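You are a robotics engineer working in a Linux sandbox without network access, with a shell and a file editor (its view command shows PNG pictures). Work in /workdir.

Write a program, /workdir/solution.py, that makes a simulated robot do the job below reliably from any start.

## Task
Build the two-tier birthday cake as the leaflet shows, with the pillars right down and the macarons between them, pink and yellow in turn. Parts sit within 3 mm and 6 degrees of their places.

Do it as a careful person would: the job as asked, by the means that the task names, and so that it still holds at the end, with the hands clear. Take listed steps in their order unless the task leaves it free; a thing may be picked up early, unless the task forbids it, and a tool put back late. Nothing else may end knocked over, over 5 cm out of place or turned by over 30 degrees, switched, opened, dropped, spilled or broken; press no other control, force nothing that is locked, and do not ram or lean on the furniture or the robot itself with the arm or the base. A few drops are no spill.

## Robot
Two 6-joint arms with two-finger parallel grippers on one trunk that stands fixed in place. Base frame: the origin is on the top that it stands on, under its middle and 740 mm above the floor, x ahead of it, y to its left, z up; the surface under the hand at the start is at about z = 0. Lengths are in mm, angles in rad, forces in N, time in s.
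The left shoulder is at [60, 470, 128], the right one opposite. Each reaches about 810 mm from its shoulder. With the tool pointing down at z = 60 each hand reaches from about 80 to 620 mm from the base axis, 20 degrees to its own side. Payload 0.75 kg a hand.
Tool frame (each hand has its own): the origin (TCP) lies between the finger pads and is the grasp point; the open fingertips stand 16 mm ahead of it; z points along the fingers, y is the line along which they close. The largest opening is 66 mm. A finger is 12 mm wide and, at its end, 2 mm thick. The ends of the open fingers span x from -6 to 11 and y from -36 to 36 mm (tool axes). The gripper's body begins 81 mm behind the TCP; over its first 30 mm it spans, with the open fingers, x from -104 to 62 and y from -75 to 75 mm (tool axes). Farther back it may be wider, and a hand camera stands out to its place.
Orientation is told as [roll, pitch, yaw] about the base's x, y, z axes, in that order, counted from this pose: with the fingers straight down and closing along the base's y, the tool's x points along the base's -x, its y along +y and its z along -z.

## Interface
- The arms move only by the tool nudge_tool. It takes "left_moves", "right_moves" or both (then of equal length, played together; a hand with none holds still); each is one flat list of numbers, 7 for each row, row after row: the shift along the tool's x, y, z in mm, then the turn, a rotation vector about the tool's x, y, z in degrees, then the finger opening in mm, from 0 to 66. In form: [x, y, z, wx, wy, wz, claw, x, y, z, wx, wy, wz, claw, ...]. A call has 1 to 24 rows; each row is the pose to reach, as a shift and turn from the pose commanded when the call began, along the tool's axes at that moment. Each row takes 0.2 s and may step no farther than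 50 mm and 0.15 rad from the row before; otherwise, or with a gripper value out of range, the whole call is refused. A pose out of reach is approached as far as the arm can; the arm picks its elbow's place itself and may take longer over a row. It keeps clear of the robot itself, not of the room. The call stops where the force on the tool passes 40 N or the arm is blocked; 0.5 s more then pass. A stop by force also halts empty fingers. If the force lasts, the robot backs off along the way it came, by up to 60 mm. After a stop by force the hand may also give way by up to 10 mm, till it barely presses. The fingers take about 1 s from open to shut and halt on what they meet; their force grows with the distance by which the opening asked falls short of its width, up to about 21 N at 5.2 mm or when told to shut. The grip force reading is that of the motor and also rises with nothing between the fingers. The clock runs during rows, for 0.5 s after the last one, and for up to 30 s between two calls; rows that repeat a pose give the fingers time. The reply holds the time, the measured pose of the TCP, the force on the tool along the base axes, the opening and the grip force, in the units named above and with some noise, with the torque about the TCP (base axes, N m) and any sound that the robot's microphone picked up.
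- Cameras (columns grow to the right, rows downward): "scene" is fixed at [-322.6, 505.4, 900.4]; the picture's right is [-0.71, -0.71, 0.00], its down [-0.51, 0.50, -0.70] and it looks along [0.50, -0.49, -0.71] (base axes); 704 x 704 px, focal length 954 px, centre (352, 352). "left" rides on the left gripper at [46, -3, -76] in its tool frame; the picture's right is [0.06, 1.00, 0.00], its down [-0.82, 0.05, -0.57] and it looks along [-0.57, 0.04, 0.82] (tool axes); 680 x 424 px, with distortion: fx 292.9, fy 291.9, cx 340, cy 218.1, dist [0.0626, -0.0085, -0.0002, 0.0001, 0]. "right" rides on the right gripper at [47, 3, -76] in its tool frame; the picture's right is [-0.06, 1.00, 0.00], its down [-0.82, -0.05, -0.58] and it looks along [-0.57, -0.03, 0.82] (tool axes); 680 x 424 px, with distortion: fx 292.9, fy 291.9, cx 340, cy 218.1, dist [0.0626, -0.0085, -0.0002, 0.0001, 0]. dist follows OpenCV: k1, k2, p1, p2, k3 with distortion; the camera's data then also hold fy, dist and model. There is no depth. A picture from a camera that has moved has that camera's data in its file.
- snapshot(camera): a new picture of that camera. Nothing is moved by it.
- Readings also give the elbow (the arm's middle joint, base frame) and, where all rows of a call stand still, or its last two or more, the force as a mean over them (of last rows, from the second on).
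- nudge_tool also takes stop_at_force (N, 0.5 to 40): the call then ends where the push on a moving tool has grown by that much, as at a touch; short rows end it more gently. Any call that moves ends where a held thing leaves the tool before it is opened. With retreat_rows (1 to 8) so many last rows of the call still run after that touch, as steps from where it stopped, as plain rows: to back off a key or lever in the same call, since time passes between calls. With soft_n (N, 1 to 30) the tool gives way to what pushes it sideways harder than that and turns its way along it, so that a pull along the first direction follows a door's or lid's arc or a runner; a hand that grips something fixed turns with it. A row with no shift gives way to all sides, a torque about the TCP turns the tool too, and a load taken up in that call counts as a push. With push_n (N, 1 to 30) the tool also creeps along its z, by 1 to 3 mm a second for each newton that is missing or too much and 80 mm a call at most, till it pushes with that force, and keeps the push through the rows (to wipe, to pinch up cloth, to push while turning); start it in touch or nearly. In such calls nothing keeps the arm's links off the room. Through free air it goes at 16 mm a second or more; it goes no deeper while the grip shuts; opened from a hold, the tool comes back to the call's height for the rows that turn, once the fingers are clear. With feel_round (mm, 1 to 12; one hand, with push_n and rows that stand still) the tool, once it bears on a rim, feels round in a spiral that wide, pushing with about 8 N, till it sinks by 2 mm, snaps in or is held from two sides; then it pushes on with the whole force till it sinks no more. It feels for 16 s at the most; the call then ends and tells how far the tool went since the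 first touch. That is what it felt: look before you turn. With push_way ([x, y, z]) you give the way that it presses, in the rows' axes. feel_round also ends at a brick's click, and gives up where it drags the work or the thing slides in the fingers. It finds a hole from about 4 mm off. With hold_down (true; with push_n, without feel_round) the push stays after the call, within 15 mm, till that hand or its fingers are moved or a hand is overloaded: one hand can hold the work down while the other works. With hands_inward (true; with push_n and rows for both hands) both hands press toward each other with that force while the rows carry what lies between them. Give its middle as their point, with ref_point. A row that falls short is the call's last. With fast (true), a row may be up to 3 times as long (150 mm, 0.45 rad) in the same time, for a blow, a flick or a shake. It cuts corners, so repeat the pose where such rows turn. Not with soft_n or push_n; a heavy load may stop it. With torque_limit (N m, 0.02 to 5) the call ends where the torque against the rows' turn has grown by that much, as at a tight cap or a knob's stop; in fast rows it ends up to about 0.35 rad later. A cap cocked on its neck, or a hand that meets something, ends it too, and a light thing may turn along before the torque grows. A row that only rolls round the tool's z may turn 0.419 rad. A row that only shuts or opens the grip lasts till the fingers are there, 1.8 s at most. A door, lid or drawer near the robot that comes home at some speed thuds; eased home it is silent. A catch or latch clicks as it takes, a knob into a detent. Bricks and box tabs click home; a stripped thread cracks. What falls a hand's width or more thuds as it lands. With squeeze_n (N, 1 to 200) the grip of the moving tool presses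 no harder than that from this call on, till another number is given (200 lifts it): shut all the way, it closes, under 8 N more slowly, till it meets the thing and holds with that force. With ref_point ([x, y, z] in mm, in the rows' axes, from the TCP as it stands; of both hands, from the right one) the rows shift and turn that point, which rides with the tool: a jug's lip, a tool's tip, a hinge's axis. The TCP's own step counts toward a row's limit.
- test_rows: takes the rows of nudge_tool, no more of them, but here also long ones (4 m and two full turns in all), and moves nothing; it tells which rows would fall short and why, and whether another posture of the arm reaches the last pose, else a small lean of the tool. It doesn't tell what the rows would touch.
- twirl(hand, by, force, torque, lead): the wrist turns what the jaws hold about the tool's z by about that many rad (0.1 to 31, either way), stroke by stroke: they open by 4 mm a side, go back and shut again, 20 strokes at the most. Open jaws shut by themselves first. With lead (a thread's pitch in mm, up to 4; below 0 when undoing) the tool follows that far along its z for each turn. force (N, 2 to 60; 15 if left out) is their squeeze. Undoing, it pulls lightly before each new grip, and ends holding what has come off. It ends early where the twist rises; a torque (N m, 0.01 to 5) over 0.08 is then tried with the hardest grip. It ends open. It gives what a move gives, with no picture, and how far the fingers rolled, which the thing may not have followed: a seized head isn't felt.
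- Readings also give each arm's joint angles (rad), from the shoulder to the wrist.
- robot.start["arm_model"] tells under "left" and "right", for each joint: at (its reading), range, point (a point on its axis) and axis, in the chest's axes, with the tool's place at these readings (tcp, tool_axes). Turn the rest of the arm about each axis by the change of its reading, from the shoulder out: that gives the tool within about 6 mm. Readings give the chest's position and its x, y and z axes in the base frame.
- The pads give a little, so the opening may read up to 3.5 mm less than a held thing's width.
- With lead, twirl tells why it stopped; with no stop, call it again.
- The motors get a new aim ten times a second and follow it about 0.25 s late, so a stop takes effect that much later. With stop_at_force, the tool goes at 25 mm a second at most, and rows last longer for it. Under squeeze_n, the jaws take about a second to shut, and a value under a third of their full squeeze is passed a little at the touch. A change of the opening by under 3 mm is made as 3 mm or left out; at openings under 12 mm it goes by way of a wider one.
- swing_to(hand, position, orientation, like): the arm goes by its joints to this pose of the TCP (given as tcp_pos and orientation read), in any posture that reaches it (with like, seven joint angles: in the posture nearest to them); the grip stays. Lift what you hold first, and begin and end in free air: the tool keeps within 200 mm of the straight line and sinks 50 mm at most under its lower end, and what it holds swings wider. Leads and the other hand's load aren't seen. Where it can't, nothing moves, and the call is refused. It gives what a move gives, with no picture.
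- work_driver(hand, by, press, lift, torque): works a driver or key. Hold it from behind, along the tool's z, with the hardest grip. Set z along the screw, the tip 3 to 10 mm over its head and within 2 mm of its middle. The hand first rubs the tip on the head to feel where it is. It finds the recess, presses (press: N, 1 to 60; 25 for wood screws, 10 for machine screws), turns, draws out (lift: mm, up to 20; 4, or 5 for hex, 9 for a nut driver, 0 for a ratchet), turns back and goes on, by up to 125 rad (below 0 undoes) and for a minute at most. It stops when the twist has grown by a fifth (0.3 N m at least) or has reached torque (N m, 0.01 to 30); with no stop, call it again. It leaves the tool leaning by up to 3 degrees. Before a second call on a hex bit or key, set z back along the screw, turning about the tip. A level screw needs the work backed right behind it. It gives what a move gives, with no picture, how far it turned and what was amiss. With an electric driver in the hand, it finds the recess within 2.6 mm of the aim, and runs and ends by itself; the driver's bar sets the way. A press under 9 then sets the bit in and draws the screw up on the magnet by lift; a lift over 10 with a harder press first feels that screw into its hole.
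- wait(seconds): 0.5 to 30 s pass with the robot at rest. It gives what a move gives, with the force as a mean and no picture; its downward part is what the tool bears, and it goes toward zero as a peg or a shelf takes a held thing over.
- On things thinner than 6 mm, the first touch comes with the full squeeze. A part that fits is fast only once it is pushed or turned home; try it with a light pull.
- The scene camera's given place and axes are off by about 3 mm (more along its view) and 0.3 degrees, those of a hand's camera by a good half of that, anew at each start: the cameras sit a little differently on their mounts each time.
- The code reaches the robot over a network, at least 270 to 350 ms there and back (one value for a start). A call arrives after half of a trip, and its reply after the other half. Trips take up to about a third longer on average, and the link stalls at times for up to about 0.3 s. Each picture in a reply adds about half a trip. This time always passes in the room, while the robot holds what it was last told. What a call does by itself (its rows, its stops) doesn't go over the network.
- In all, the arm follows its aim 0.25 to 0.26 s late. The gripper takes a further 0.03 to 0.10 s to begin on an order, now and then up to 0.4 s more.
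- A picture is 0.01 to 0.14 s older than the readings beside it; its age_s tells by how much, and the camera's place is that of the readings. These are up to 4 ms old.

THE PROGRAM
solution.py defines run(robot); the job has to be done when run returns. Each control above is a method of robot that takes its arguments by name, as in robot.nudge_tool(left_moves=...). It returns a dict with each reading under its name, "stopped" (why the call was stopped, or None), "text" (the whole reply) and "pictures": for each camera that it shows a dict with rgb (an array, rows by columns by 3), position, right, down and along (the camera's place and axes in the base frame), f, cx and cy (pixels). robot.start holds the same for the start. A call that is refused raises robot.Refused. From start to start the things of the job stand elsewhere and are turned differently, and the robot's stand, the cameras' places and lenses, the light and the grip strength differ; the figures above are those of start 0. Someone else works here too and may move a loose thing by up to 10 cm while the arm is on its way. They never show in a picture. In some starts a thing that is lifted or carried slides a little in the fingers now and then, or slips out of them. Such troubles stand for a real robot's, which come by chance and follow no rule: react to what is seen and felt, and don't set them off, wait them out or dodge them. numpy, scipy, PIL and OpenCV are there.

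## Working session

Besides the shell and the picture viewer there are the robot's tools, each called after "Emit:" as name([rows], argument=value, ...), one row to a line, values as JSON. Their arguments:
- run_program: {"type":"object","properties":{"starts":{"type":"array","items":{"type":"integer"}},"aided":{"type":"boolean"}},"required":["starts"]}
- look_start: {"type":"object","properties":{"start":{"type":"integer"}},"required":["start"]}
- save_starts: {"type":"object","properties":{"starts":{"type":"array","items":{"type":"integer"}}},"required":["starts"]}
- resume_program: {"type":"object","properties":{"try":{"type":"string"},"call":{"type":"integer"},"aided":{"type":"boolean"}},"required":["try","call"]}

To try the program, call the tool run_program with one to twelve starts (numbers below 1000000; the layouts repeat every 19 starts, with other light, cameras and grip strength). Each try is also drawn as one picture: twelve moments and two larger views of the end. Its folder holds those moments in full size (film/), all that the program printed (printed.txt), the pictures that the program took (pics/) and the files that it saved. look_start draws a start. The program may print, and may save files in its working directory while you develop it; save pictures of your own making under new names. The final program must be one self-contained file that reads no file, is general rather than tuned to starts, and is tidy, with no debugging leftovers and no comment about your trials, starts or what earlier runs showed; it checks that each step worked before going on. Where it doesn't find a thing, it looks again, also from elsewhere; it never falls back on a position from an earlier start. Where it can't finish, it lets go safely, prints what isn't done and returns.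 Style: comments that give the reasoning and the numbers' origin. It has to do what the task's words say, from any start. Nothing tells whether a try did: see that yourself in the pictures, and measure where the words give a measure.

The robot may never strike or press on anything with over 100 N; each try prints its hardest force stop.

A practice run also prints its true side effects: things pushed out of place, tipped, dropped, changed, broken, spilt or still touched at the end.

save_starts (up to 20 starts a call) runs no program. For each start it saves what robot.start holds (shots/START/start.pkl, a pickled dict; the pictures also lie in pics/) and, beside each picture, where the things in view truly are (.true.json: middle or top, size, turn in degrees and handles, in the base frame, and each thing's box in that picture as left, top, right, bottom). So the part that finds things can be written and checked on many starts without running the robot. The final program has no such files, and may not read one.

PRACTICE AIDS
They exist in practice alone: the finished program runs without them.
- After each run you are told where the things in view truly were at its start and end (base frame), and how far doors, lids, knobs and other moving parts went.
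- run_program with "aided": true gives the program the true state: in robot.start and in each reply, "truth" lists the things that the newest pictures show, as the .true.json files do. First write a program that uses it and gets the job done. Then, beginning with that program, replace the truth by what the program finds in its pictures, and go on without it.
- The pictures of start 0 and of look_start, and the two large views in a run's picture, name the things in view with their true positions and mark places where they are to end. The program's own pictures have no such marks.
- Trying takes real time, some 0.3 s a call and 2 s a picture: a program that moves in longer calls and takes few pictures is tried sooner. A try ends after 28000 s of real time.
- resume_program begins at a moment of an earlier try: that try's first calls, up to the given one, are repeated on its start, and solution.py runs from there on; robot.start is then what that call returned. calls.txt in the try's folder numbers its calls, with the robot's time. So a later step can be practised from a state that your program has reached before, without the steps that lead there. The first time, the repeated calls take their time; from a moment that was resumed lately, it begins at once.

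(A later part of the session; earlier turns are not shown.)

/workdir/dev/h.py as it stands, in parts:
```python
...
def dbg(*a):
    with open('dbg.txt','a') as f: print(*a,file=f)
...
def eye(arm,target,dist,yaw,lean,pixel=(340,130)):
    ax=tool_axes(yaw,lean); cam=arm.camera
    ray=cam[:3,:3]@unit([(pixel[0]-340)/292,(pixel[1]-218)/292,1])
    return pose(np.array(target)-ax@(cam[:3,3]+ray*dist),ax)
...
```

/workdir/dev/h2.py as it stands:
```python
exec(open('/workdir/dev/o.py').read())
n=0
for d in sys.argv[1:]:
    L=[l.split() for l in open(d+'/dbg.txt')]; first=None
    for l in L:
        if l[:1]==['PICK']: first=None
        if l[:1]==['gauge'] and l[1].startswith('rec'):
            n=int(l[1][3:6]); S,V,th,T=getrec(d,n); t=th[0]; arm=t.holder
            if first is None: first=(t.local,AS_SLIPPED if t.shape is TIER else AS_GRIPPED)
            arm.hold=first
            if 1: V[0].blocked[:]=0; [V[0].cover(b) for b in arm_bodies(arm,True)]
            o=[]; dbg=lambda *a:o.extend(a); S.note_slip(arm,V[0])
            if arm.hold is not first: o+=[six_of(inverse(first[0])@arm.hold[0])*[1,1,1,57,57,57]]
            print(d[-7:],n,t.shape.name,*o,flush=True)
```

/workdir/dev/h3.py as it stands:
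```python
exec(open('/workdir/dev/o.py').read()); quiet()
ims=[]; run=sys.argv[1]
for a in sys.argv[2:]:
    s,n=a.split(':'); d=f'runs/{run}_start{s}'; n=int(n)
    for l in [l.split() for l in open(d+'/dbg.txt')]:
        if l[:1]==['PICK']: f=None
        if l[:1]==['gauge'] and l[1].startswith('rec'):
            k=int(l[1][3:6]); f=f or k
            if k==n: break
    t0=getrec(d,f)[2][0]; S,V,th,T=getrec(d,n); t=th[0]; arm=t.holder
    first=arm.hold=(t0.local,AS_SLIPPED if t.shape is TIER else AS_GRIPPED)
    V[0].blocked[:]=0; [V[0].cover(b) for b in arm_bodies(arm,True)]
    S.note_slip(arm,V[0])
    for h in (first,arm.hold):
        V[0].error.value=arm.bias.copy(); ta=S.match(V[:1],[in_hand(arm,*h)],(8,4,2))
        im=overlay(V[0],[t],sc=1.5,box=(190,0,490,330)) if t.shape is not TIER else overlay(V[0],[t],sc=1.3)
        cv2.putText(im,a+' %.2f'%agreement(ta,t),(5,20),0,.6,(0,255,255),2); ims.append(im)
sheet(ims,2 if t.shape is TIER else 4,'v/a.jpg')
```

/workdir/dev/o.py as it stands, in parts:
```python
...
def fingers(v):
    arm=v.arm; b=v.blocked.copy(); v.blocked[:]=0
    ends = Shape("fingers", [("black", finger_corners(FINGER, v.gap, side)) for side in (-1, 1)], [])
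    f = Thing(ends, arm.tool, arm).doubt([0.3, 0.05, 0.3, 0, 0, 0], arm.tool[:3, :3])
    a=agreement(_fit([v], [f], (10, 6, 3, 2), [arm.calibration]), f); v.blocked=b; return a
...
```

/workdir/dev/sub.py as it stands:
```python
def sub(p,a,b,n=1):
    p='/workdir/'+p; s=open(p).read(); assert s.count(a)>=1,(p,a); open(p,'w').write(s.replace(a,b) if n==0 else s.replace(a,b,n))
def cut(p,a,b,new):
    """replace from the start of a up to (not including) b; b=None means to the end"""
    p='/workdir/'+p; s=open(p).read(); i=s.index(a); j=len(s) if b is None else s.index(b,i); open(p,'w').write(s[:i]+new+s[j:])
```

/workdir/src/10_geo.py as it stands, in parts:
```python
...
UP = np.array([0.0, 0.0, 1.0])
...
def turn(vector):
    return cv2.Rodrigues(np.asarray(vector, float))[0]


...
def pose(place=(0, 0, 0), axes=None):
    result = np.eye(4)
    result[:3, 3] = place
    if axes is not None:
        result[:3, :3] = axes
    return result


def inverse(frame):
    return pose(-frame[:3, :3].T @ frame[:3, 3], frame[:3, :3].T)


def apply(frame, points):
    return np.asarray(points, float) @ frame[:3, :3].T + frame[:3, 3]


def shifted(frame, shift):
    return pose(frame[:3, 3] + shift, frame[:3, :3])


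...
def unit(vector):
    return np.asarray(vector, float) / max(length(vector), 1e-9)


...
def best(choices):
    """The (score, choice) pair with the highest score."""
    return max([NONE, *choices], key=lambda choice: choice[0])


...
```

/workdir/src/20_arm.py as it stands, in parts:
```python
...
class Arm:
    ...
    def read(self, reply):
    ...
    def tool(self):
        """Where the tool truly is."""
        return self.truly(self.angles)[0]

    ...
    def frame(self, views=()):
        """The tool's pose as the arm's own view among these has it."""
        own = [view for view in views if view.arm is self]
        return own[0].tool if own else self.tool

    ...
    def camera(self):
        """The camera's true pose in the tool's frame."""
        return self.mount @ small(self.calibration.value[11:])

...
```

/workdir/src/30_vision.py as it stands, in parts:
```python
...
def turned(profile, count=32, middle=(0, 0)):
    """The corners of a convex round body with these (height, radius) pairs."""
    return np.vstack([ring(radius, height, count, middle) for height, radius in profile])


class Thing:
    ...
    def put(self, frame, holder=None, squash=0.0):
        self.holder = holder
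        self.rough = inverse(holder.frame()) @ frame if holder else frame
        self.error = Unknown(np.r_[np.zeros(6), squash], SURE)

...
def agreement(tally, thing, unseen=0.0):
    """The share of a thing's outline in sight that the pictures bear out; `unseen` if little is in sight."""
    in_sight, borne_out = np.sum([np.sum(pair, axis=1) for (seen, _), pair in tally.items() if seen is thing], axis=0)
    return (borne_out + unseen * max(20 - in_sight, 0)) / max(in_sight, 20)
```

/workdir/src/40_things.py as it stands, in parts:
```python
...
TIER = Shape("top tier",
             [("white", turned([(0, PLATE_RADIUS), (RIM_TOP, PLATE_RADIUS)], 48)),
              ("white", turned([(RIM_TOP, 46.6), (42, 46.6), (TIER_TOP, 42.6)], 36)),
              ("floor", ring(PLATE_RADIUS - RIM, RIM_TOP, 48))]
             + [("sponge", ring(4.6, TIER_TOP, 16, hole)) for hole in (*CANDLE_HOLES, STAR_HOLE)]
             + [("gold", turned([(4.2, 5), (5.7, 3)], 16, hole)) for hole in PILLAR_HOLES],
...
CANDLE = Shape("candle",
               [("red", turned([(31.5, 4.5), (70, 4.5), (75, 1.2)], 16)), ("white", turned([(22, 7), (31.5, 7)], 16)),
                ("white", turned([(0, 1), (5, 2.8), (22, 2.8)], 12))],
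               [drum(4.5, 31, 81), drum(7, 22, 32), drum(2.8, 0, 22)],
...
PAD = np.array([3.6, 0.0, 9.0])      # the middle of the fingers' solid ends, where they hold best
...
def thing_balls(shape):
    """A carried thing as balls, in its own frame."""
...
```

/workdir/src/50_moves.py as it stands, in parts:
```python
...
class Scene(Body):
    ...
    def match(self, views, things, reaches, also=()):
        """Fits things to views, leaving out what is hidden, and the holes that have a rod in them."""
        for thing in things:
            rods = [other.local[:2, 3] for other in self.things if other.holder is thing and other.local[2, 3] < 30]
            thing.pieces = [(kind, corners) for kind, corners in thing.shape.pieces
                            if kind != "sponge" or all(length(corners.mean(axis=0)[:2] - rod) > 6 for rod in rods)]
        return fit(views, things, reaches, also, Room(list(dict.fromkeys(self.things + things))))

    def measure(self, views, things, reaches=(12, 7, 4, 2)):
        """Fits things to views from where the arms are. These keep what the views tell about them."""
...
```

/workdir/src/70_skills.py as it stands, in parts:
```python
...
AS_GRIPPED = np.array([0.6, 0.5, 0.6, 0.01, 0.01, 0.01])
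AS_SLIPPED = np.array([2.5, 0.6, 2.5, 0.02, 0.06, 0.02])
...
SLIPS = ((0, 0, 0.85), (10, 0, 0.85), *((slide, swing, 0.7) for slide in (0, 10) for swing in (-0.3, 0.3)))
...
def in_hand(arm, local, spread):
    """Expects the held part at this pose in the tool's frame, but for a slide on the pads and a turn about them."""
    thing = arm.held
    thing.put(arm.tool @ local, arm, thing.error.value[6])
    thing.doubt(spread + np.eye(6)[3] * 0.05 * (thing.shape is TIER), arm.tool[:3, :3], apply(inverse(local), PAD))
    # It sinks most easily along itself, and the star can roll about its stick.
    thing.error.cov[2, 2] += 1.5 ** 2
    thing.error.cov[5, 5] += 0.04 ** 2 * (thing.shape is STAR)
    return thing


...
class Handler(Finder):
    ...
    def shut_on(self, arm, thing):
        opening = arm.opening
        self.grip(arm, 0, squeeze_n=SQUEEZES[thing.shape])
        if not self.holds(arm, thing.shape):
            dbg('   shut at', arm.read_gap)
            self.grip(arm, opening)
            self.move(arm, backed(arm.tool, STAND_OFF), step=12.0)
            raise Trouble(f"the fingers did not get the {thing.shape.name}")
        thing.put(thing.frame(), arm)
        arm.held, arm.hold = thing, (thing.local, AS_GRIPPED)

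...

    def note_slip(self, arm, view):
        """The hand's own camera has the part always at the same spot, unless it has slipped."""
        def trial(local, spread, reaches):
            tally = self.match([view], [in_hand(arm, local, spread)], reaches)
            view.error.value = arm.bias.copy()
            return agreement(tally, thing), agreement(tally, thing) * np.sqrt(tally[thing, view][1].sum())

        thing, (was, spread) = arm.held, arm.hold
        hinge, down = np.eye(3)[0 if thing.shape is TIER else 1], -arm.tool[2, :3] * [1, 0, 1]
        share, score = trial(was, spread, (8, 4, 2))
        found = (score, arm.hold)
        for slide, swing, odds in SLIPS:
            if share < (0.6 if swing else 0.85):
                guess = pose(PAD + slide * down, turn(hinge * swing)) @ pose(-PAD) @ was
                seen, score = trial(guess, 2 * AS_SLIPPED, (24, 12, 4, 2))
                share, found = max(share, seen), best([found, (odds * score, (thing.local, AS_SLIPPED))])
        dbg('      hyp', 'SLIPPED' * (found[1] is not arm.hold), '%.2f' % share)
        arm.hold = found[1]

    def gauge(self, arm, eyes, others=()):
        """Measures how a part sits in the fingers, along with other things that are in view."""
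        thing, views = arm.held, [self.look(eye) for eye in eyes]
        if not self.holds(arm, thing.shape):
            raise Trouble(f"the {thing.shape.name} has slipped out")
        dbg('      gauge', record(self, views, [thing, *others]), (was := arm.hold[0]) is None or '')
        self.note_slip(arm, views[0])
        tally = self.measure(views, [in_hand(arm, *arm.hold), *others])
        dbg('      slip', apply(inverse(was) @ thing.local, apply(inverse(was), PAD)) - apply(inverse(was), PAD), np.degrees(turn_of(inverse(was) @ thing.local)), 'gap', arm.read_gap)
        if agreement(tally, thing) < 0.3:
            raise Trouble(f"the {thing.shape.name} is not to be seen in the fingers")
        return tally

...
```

View /workdir/v/a.jpg

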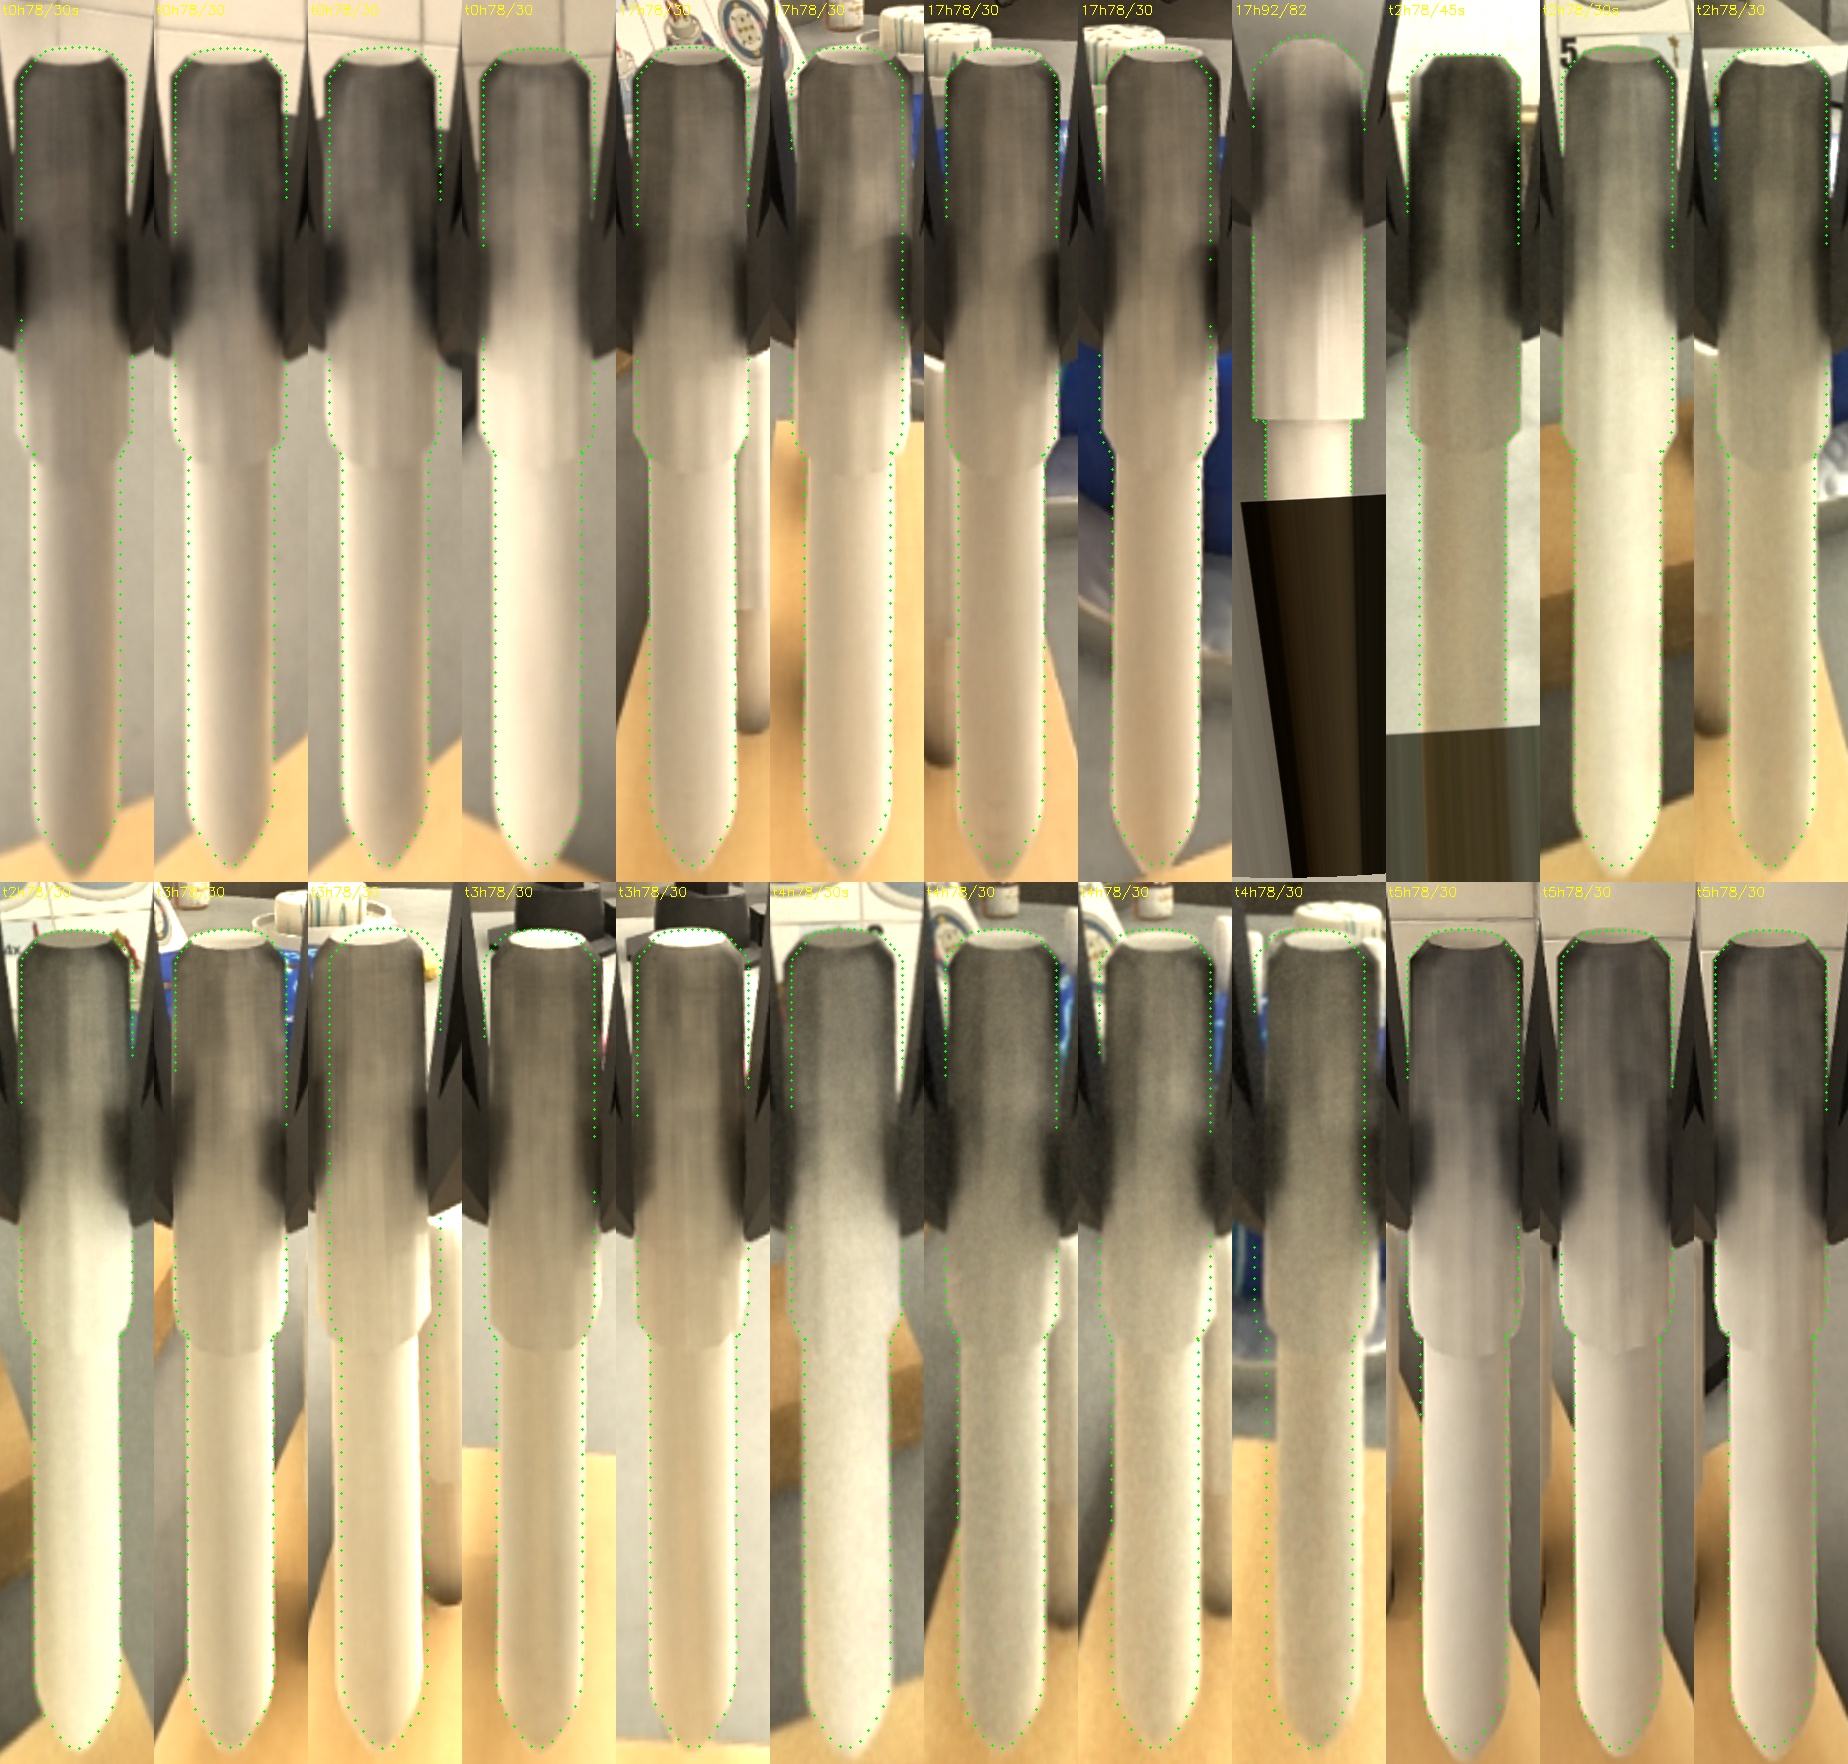

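```bash
cd /workdir && python3 dev/h3.py 032 0:73 4:64 4:66; grep -n "top tier" /tmp/h1[ab].txt | cut -d: -f3 | tr '\n' ';'
```

```text
_start0 73 top tier       hyp SLIPPED 0.38 [ -5.93  -9.65 -17.07 -18.89   0.8    2.55];_start0 77 top tier       hyp  0.51;_start0 78 top tier       hyp  0.56;_start0 79 top tier       hyp  0.37;_start0 80 top tier       hyp  0.51;_start2 64 top tier       hyp  0.69;_start2 65 top tier       hyp  0.70;_start2 66 top tier       hyp  0.72;_start2 67 top tier       hyp  0.69;_start2 68 top tier       hyp  0.74;_start3 71 top tier       hyp  0.74;_start3 72 top tier       hyp  0.75;_start3 73 top tier       hyp  0.58;_start3 74 top tier       hyp  0.69;_start4 63 top tier       hyp  0.48;_start4 64 top tier       hyp SLIPPED 0.40 [ -7.27 -12.91 -17.42 -17.59   0.2    5.73];_start4 65 top tier       hyp  0.42;_start4 66 top tier       hyp SLIPPED 0.44 [-26.32 -25.91   5.51   0.96   0.13  16.05];_start4 67 top tier       hyp SLIPPED 0.42 [-1.07 -2.73 -7.03 -6.7  -0.58 -0.38];_start5 73 top tier       hyp  0.57;_start5 74 top tier       hyp  0.66;_start5 75 top tier       hyp  0.71;_start5 76 top tier       hyp  0.74;_start5 77 top tier       hyp  0.73;start17 94 top tier       hyp  0.76;start17 95 top tier       hyp  0.73;start17 96 top tier       hyp  0.67;start17 97 top tier       hyp  0.73;start17 98 top tier       hyp  0.72;start17 99 top tier       hyp  0.70;
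```

View /workdir/v/a.jpg

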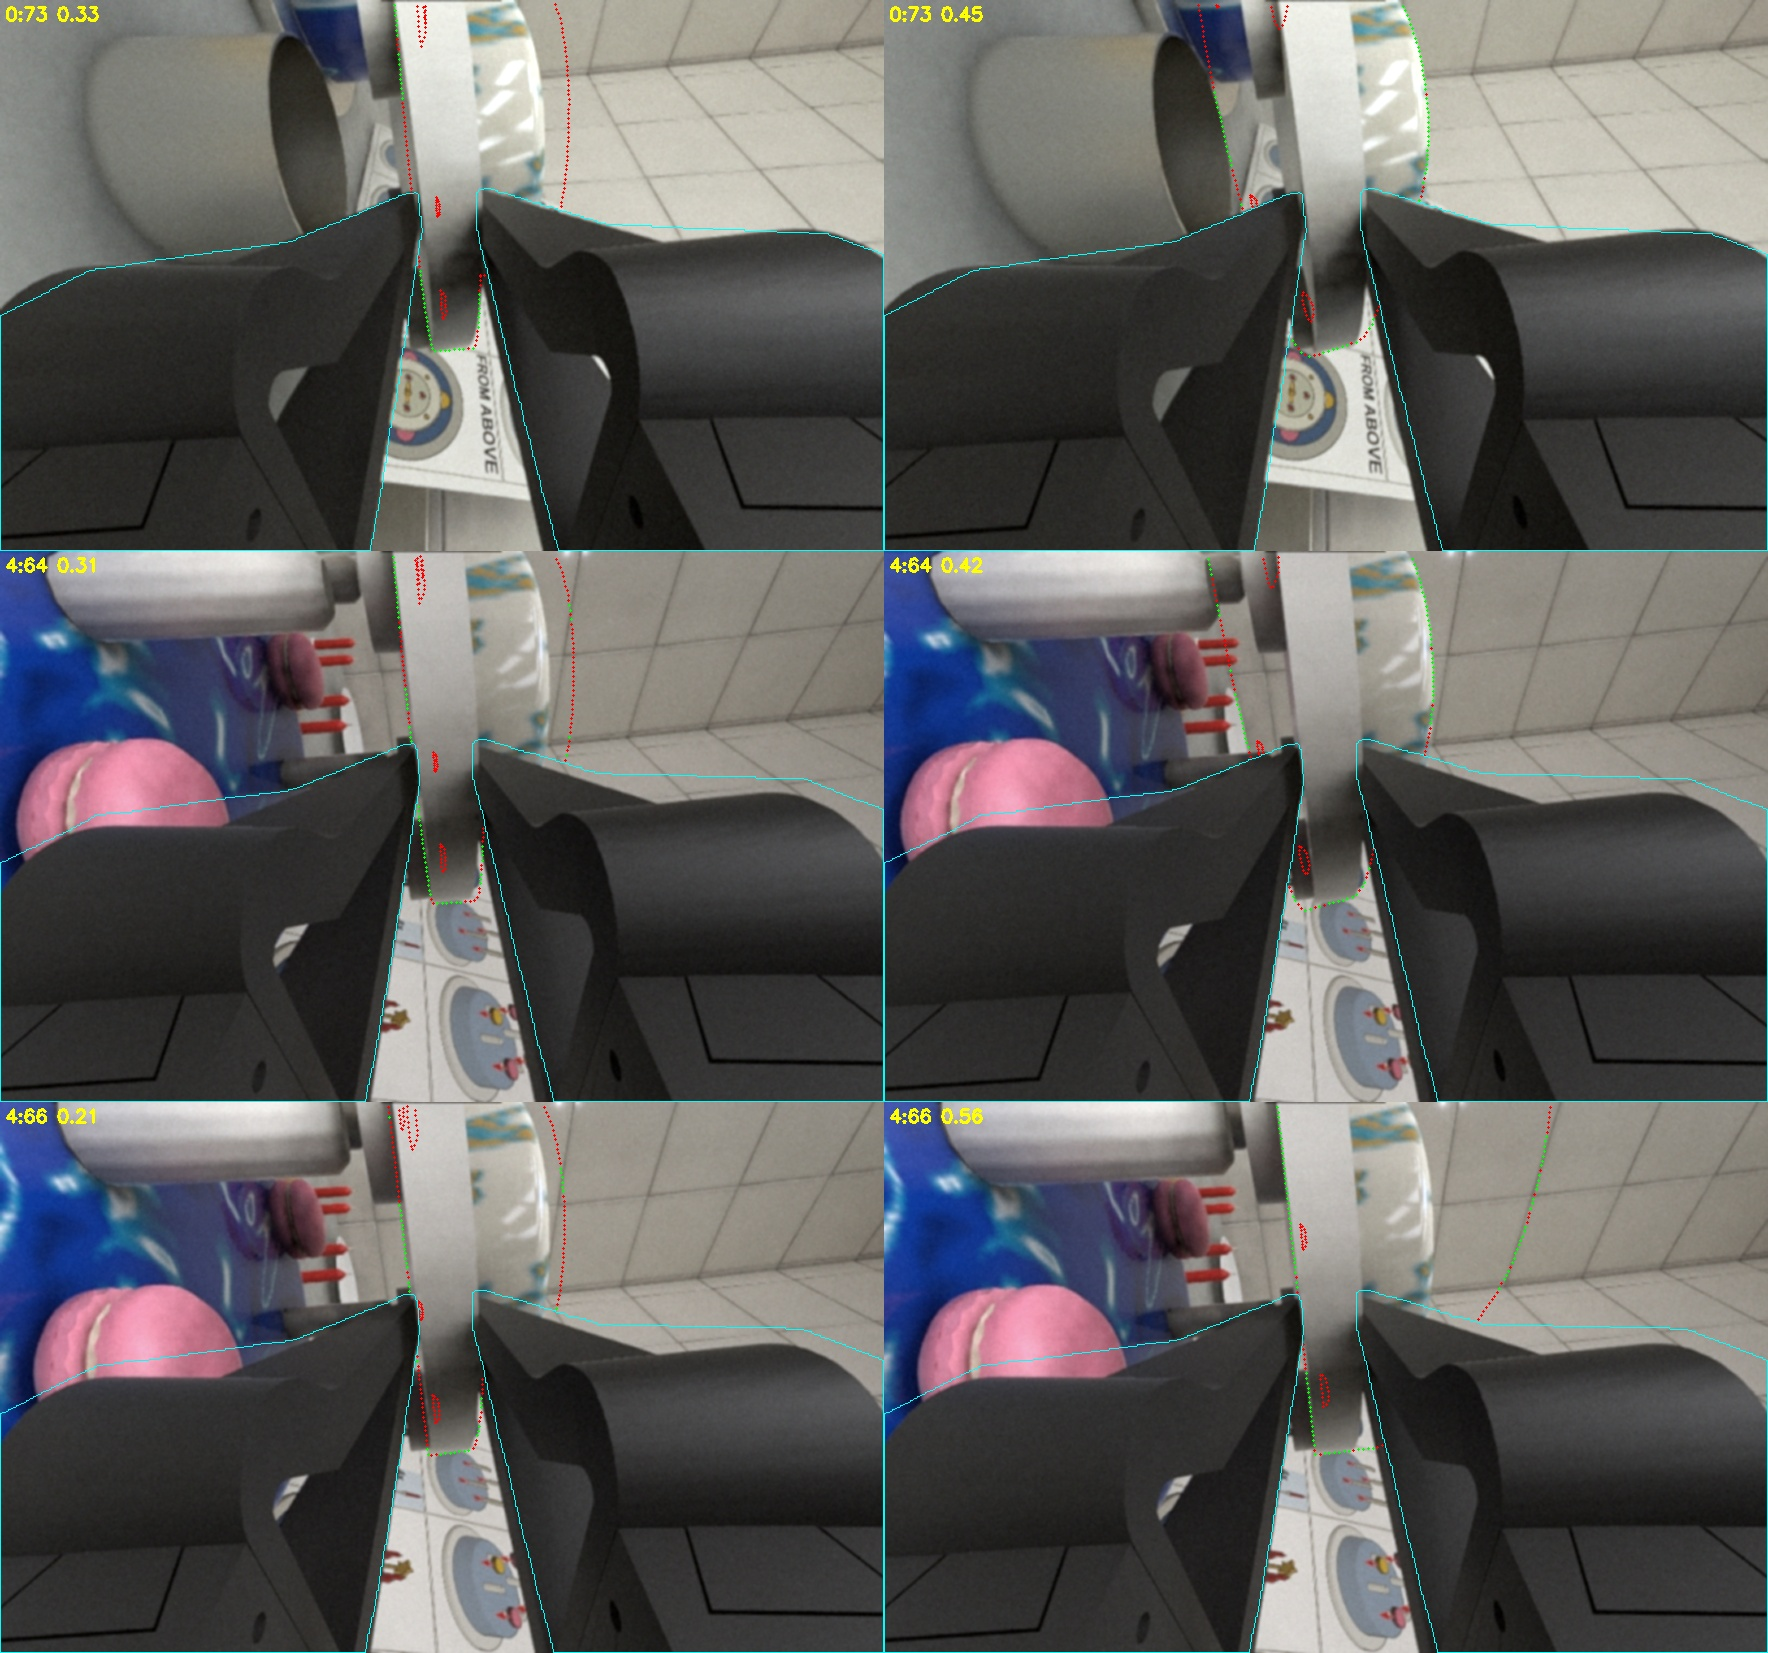

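```bash
cd /workdir && cat > /tmp/e.py <<'E'
exec(open('/workdir/dev/sub.py').read())
cut('src/70_skills.py','    def note_slip(','    def gauge(','''    def note_slip(self, arm, views):
        """Tries whether the part fits the pictures clearly better at a clearly different spot in the fingers."""
        def trial(local, spread, reaches):
            tally = self.match(views, [in_hand(arm, local, spread)], reaches)
            for view in views:
                view.error.value = view.arm.bias.copy()
            count = sum(borne_out.sum() for _, borne_out in tally.values())
            return agreement(tally, thing), agreement(tally, thing) * np.sqrt(count)

        thing, (was, spread) = arm.held, arm.hold
        hinge, down = np.eye(3)[0 if thing.shape is TIER else 1], -arm.tool[2, :3] * [1, 0, 1]
        share, score = trial(was, spread, (8, 4, 2))
        found, points = (score, arm.hold), thing_balls(thing.shape)[:, :3]
        sights = np.array([unit(point - arm.camera[:3, 3]) for point in apply(was, points)])
        for slide, swing, odds in SLIPS:
            if share < (0.6 if swing else 0.85):
                guess = pose(PAD + slide * down, turn(hinge * swing)) @ pose(-PAD) @ was
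                seen, score = trial(guess, 2 * AS_SLIPPED, (24, 12, 4, 2))
                # A change along the line of sight hardly shows, and is too easily imagined.
                if np.linalg.norm(np.cross(apply(thing.local, points) - apply(was, points), sights), axis=1).mean() > 2.0:
                    share, found = max(share, seen), best([found, (odds * score, (thing.local, AS_SLIPPED))])
        dbg('      hyp', 'SLIPPED' * (found[1] is not arm.hold), '%.2f' % share)
        arm.hold = found[1]

''')
sub('src/70_skills.py','''        self.note_slip(arm, views[0])
        tally = self.measure(views, [in_hand(arm, *arm.hold), *others])
''','''        # The hand's own camera tells a slip best; but it sees the tier only edge-on, and that keeps sinking.
        self.note_slip(arm, views if thing.shape is TIER else views[:1])
        tally = self.measure(views, [in_hand(arm, *arm.hold), *others])
        if thing.shape is TIER:
            arm.hold = (thing.local, AS_SLIPPED)
''')
sub('src/70_skills.py','+= 1.5 ** 2','+= 1.0')
sub('src/70_skills.py','''        thing.put(thing.frame(), arm)
        arm.held, arm.hold''','''        # The pads have pushed it to their middle.
        local = inverse(arm.tool) @ thing.frame()
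        aside = apply(local, apply(inverse(local), PAD) * UP)[1]
        thing.put(arm.tool @ shifted(local, [0, -aside, 0]), arm)
        arm.held, arm.hold''')
sub('src/40_things.py','''[("red", turned([(31.5, 4.5), (70, 4.5), (75, 1.2)], 16)), ("white", turned([(22, 7), (31.5, 7)], 16)),
                ("white", turned([(0, 1), (5, 2.8), (22, 2.8)], 12))]''','''[("red", turned([(32, 4.6), (70.3, 4.6), (75.3, 1.2)], 16)), ("white", turned([(22, 7.1), (32, 7.1)], 16)),
                ("white", turned([(-0.6, 1), (5, 2.9), (22, 2.9)], 12))]''')
sub('dev/h2.py','S.note_slip(arm,V[0])','S.note_slip(arm,V[:1])')
sub('dev/h2.py','            if first is None: first=(t.local,AS_SLIPPED if t.shape is TIER else AS_GRIPPED)','''            if t.shape is TIER: continue
            if first is None: first=(shifted(t.local,[0,-apply(t.local, apply(inverse(t.local), PAD) * UP)[1],0]),AS_GRIPPED)''')
E
python3 /tmp/e.py; python3 dev/lint.py | grep -v "rep\|persist\|table_gain\|_fit"
(python3 dev/h2.py runs/032_start{0,2,3} > /tmp/h1a.txt 2>&1 &) ; python3 dev/h2.py runs/032_start{4,5,17} > /tmp/h1b.txt 2>&1; sleep 10; cat /tmp/h1[ab].txt | grep -c hyp;  cat /tmp/h1[ab].txt | grep "SLIPPED\|Error"; cat /tmp/h1[ab].txt | awk '{k=$3; v=$NF; if ($0!~/SLIP/){s[k]+=v; n[k]++; if(!(k in m)||v<m[k])m[k]=v}} END{for(k in s) print k,s[k]/n[k],m[k]}'
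```

```text
312
_start5 6 pillar       hyp SLIPPED 0.78 [-0.96  0.97 -6.2  -0.15 -0.68 -0.01]
start17 16 pillar       hyp SLIPPED 0.71 [-6.5  -3.17  0.8  -2.51  5.09  0.13]
start17 19 pillar       hyp SLIPPED 0.67 [-6.83 -3.42  0.96 -2.66  5.17  0.05]
start17 22 pillar       hyp SLIPPED 0.70 [-7.01 -3.35  0.99 -2.64  5.38  0.17]
start17 25 pillar       hyp SLIPPED 0.68 [-9.47 -3.84  1.16 -3.11  7.46 -0.03]
start17 28 pillar       hyp SLIPPED 0.73 [-9.99 -4.05  1.23 -3.24  7.63  0.03]
start17 29 pillar       hyp SLIPPED 0.63 [-11.2   -3.93   3.9   -2.17   6.13   0.2 ]
star 0.841 0.67
pillar 0.7382 0.56
yellow 0.897059 0.72
pink 0.846522 0.48
candle 0.765795 0.61
```

```bash
cd /workdir && grep -A32 "=== STEP 0" runs/032_start5/dbg.txt | cut -c1-170; grep -h "   slip" runs/032_start*/dbg.txt | awk '{gsub(/[\[\]]/," "); if ($4>2||$4<-2) print}'
```

```text
=== STEP 0 call 51 t 112.4 real 169 cpu 42
   choice 8.9 
PICK pillar left h78/30 call 51 112.4
      close rec001.pkl
      fit001 pillar 1.00
      close rec002.pkl
      fit002 pillar 0.96
      close rec003.pkl
      fit003 pillar 0.95
   around [-0.65 -1.01 -0.36] TRUE [202.0, 204.0, 59.0] tilt 0 yaw -60.0 est-true [-2.2  0.4  0. ]
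      gauge rec004.pkl
      hyp 10 0.80
      fit004 pillar 0.75
      slip [0.24 0.06 1.41] [-0.37 -1.16  0.11] gap 14.4
      gauge rec005.pkl
      hyp 10 0.80
      fit005 pillar 0.79 large cake 0.90
      slip [ 0.33 -0.14 -1.27] [ 0.35  0.55 -0.05] gap 14.4
   miss [ 0.75 70.57  0.74] agree 0.79 0.90 TRUE [262.0, -28.0, 137.0] tilt 1 yaw 165.0 est-true [-1.4 -0.2  0.6]
      gauge rec006.pkl
      hyp 10 0.72
      fit006 pillar 0.68 large cake 0.86
      slip [ 1.14 -0.78  1.  ] [ 0.26 -0.34  0.07] gap 14.4
   miss [ 0.45 60.95  0.72] agree 0.68 0.86 TRUE [263.0, -28.0, 125.0] tilt 1 yaw 168.0 est-true [-1.8  0.3  2.9]
   lowered 53.0 [ 0.46 -0.22  1.27] [ 0.4 -0.5  1.7] TRUE [263.0, -28.0, 118.0] tilt 1 yaw 168.0 est-true [-1.7  0.2  3.3]
   lowered 35.7 [-0.33 -0.07 -0.04] [ 0.3 -0.2  0.9] TRUE [262.0, -28.0, 100.0] tilt 1 yaw 167.0 est-true [-1.5  0.2  2.6]
   lowered 18.3 [ 0.08 -0.29  0.27] [ 0.9 -0.8  0.6] TRUE [262.0, -28.0, 83.0] tilt 0 yaw 168.0 est-true [-1.2  0.1  2.6]
   lowered 1.0 [ 0.39 -0.61  1.47] [0.3 0.3 4.3] TRUE [262.0, -28.0, 67.0] tilt 0 yaw 168.0 est-true [-0.7 -0.3  2.5]
      check rec007.pkl
      fit007 large cake 0.89 pillar 0.97
   seated pillar [ 40.73 -41.27  12.64] [-0.51 -0.37 -0.  ] squash 0.000 agree 0.97 0.89 TRUE [263.0, -28.0, 67.0] tilt 0 yaw 168.0 est-true [-1.3 -1.   0.6]
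=== STEP 1 call 81 t 189.8 real 236 cpu 46
   choice 8.9 
      slip   0.09  2.4  -2.65   -1.37  0.64  0.28  gap 14.8
      slip  -0.95 -3.24  3.38    0.85 -0.74  0.16  gap 14.8
      slip   0.12 -0.47 -2.3     1.67 -0.46 -0.05  gap 14.8
      slip   4.55  2.83 -2.93   -1.82  2.79  0.2   gap 14.8
      slip  -3.5  -1.83  2.3     1.06 -1.36 -0.27  gap 14.8
      slip  -0.87  0.24  2.18   0.06 1.03 0.15  gap 14.6
      slip  -0.   -1.5   2.11   -0.18  0.43  0.09  gap 14.4
      slip  -6.67 -1.51  4.2    -0.   -3.4   0.59  gap 14.7
      slip  -2.74  1.15 -2.33   -0.32 -1.63  0.34  gap 14.4
      slip   2.98 -1.44  3.13    0.13  0.87 -0.07  gap 14.4
      slip  -3.29  1.77 -3.19   -0.69 -1.84  0.18  gap 14.4
      slip   0.72 -0.43  2.22   -0.12 -0.25  0.01  gap 14.4
      slip  -2.27  0.94 -2.94    0.07 -1.32 -0.32  gap 14.4
      slip   2.69 -1.45  3.12    0.16  0.68 -0.08  gap 14.4
```

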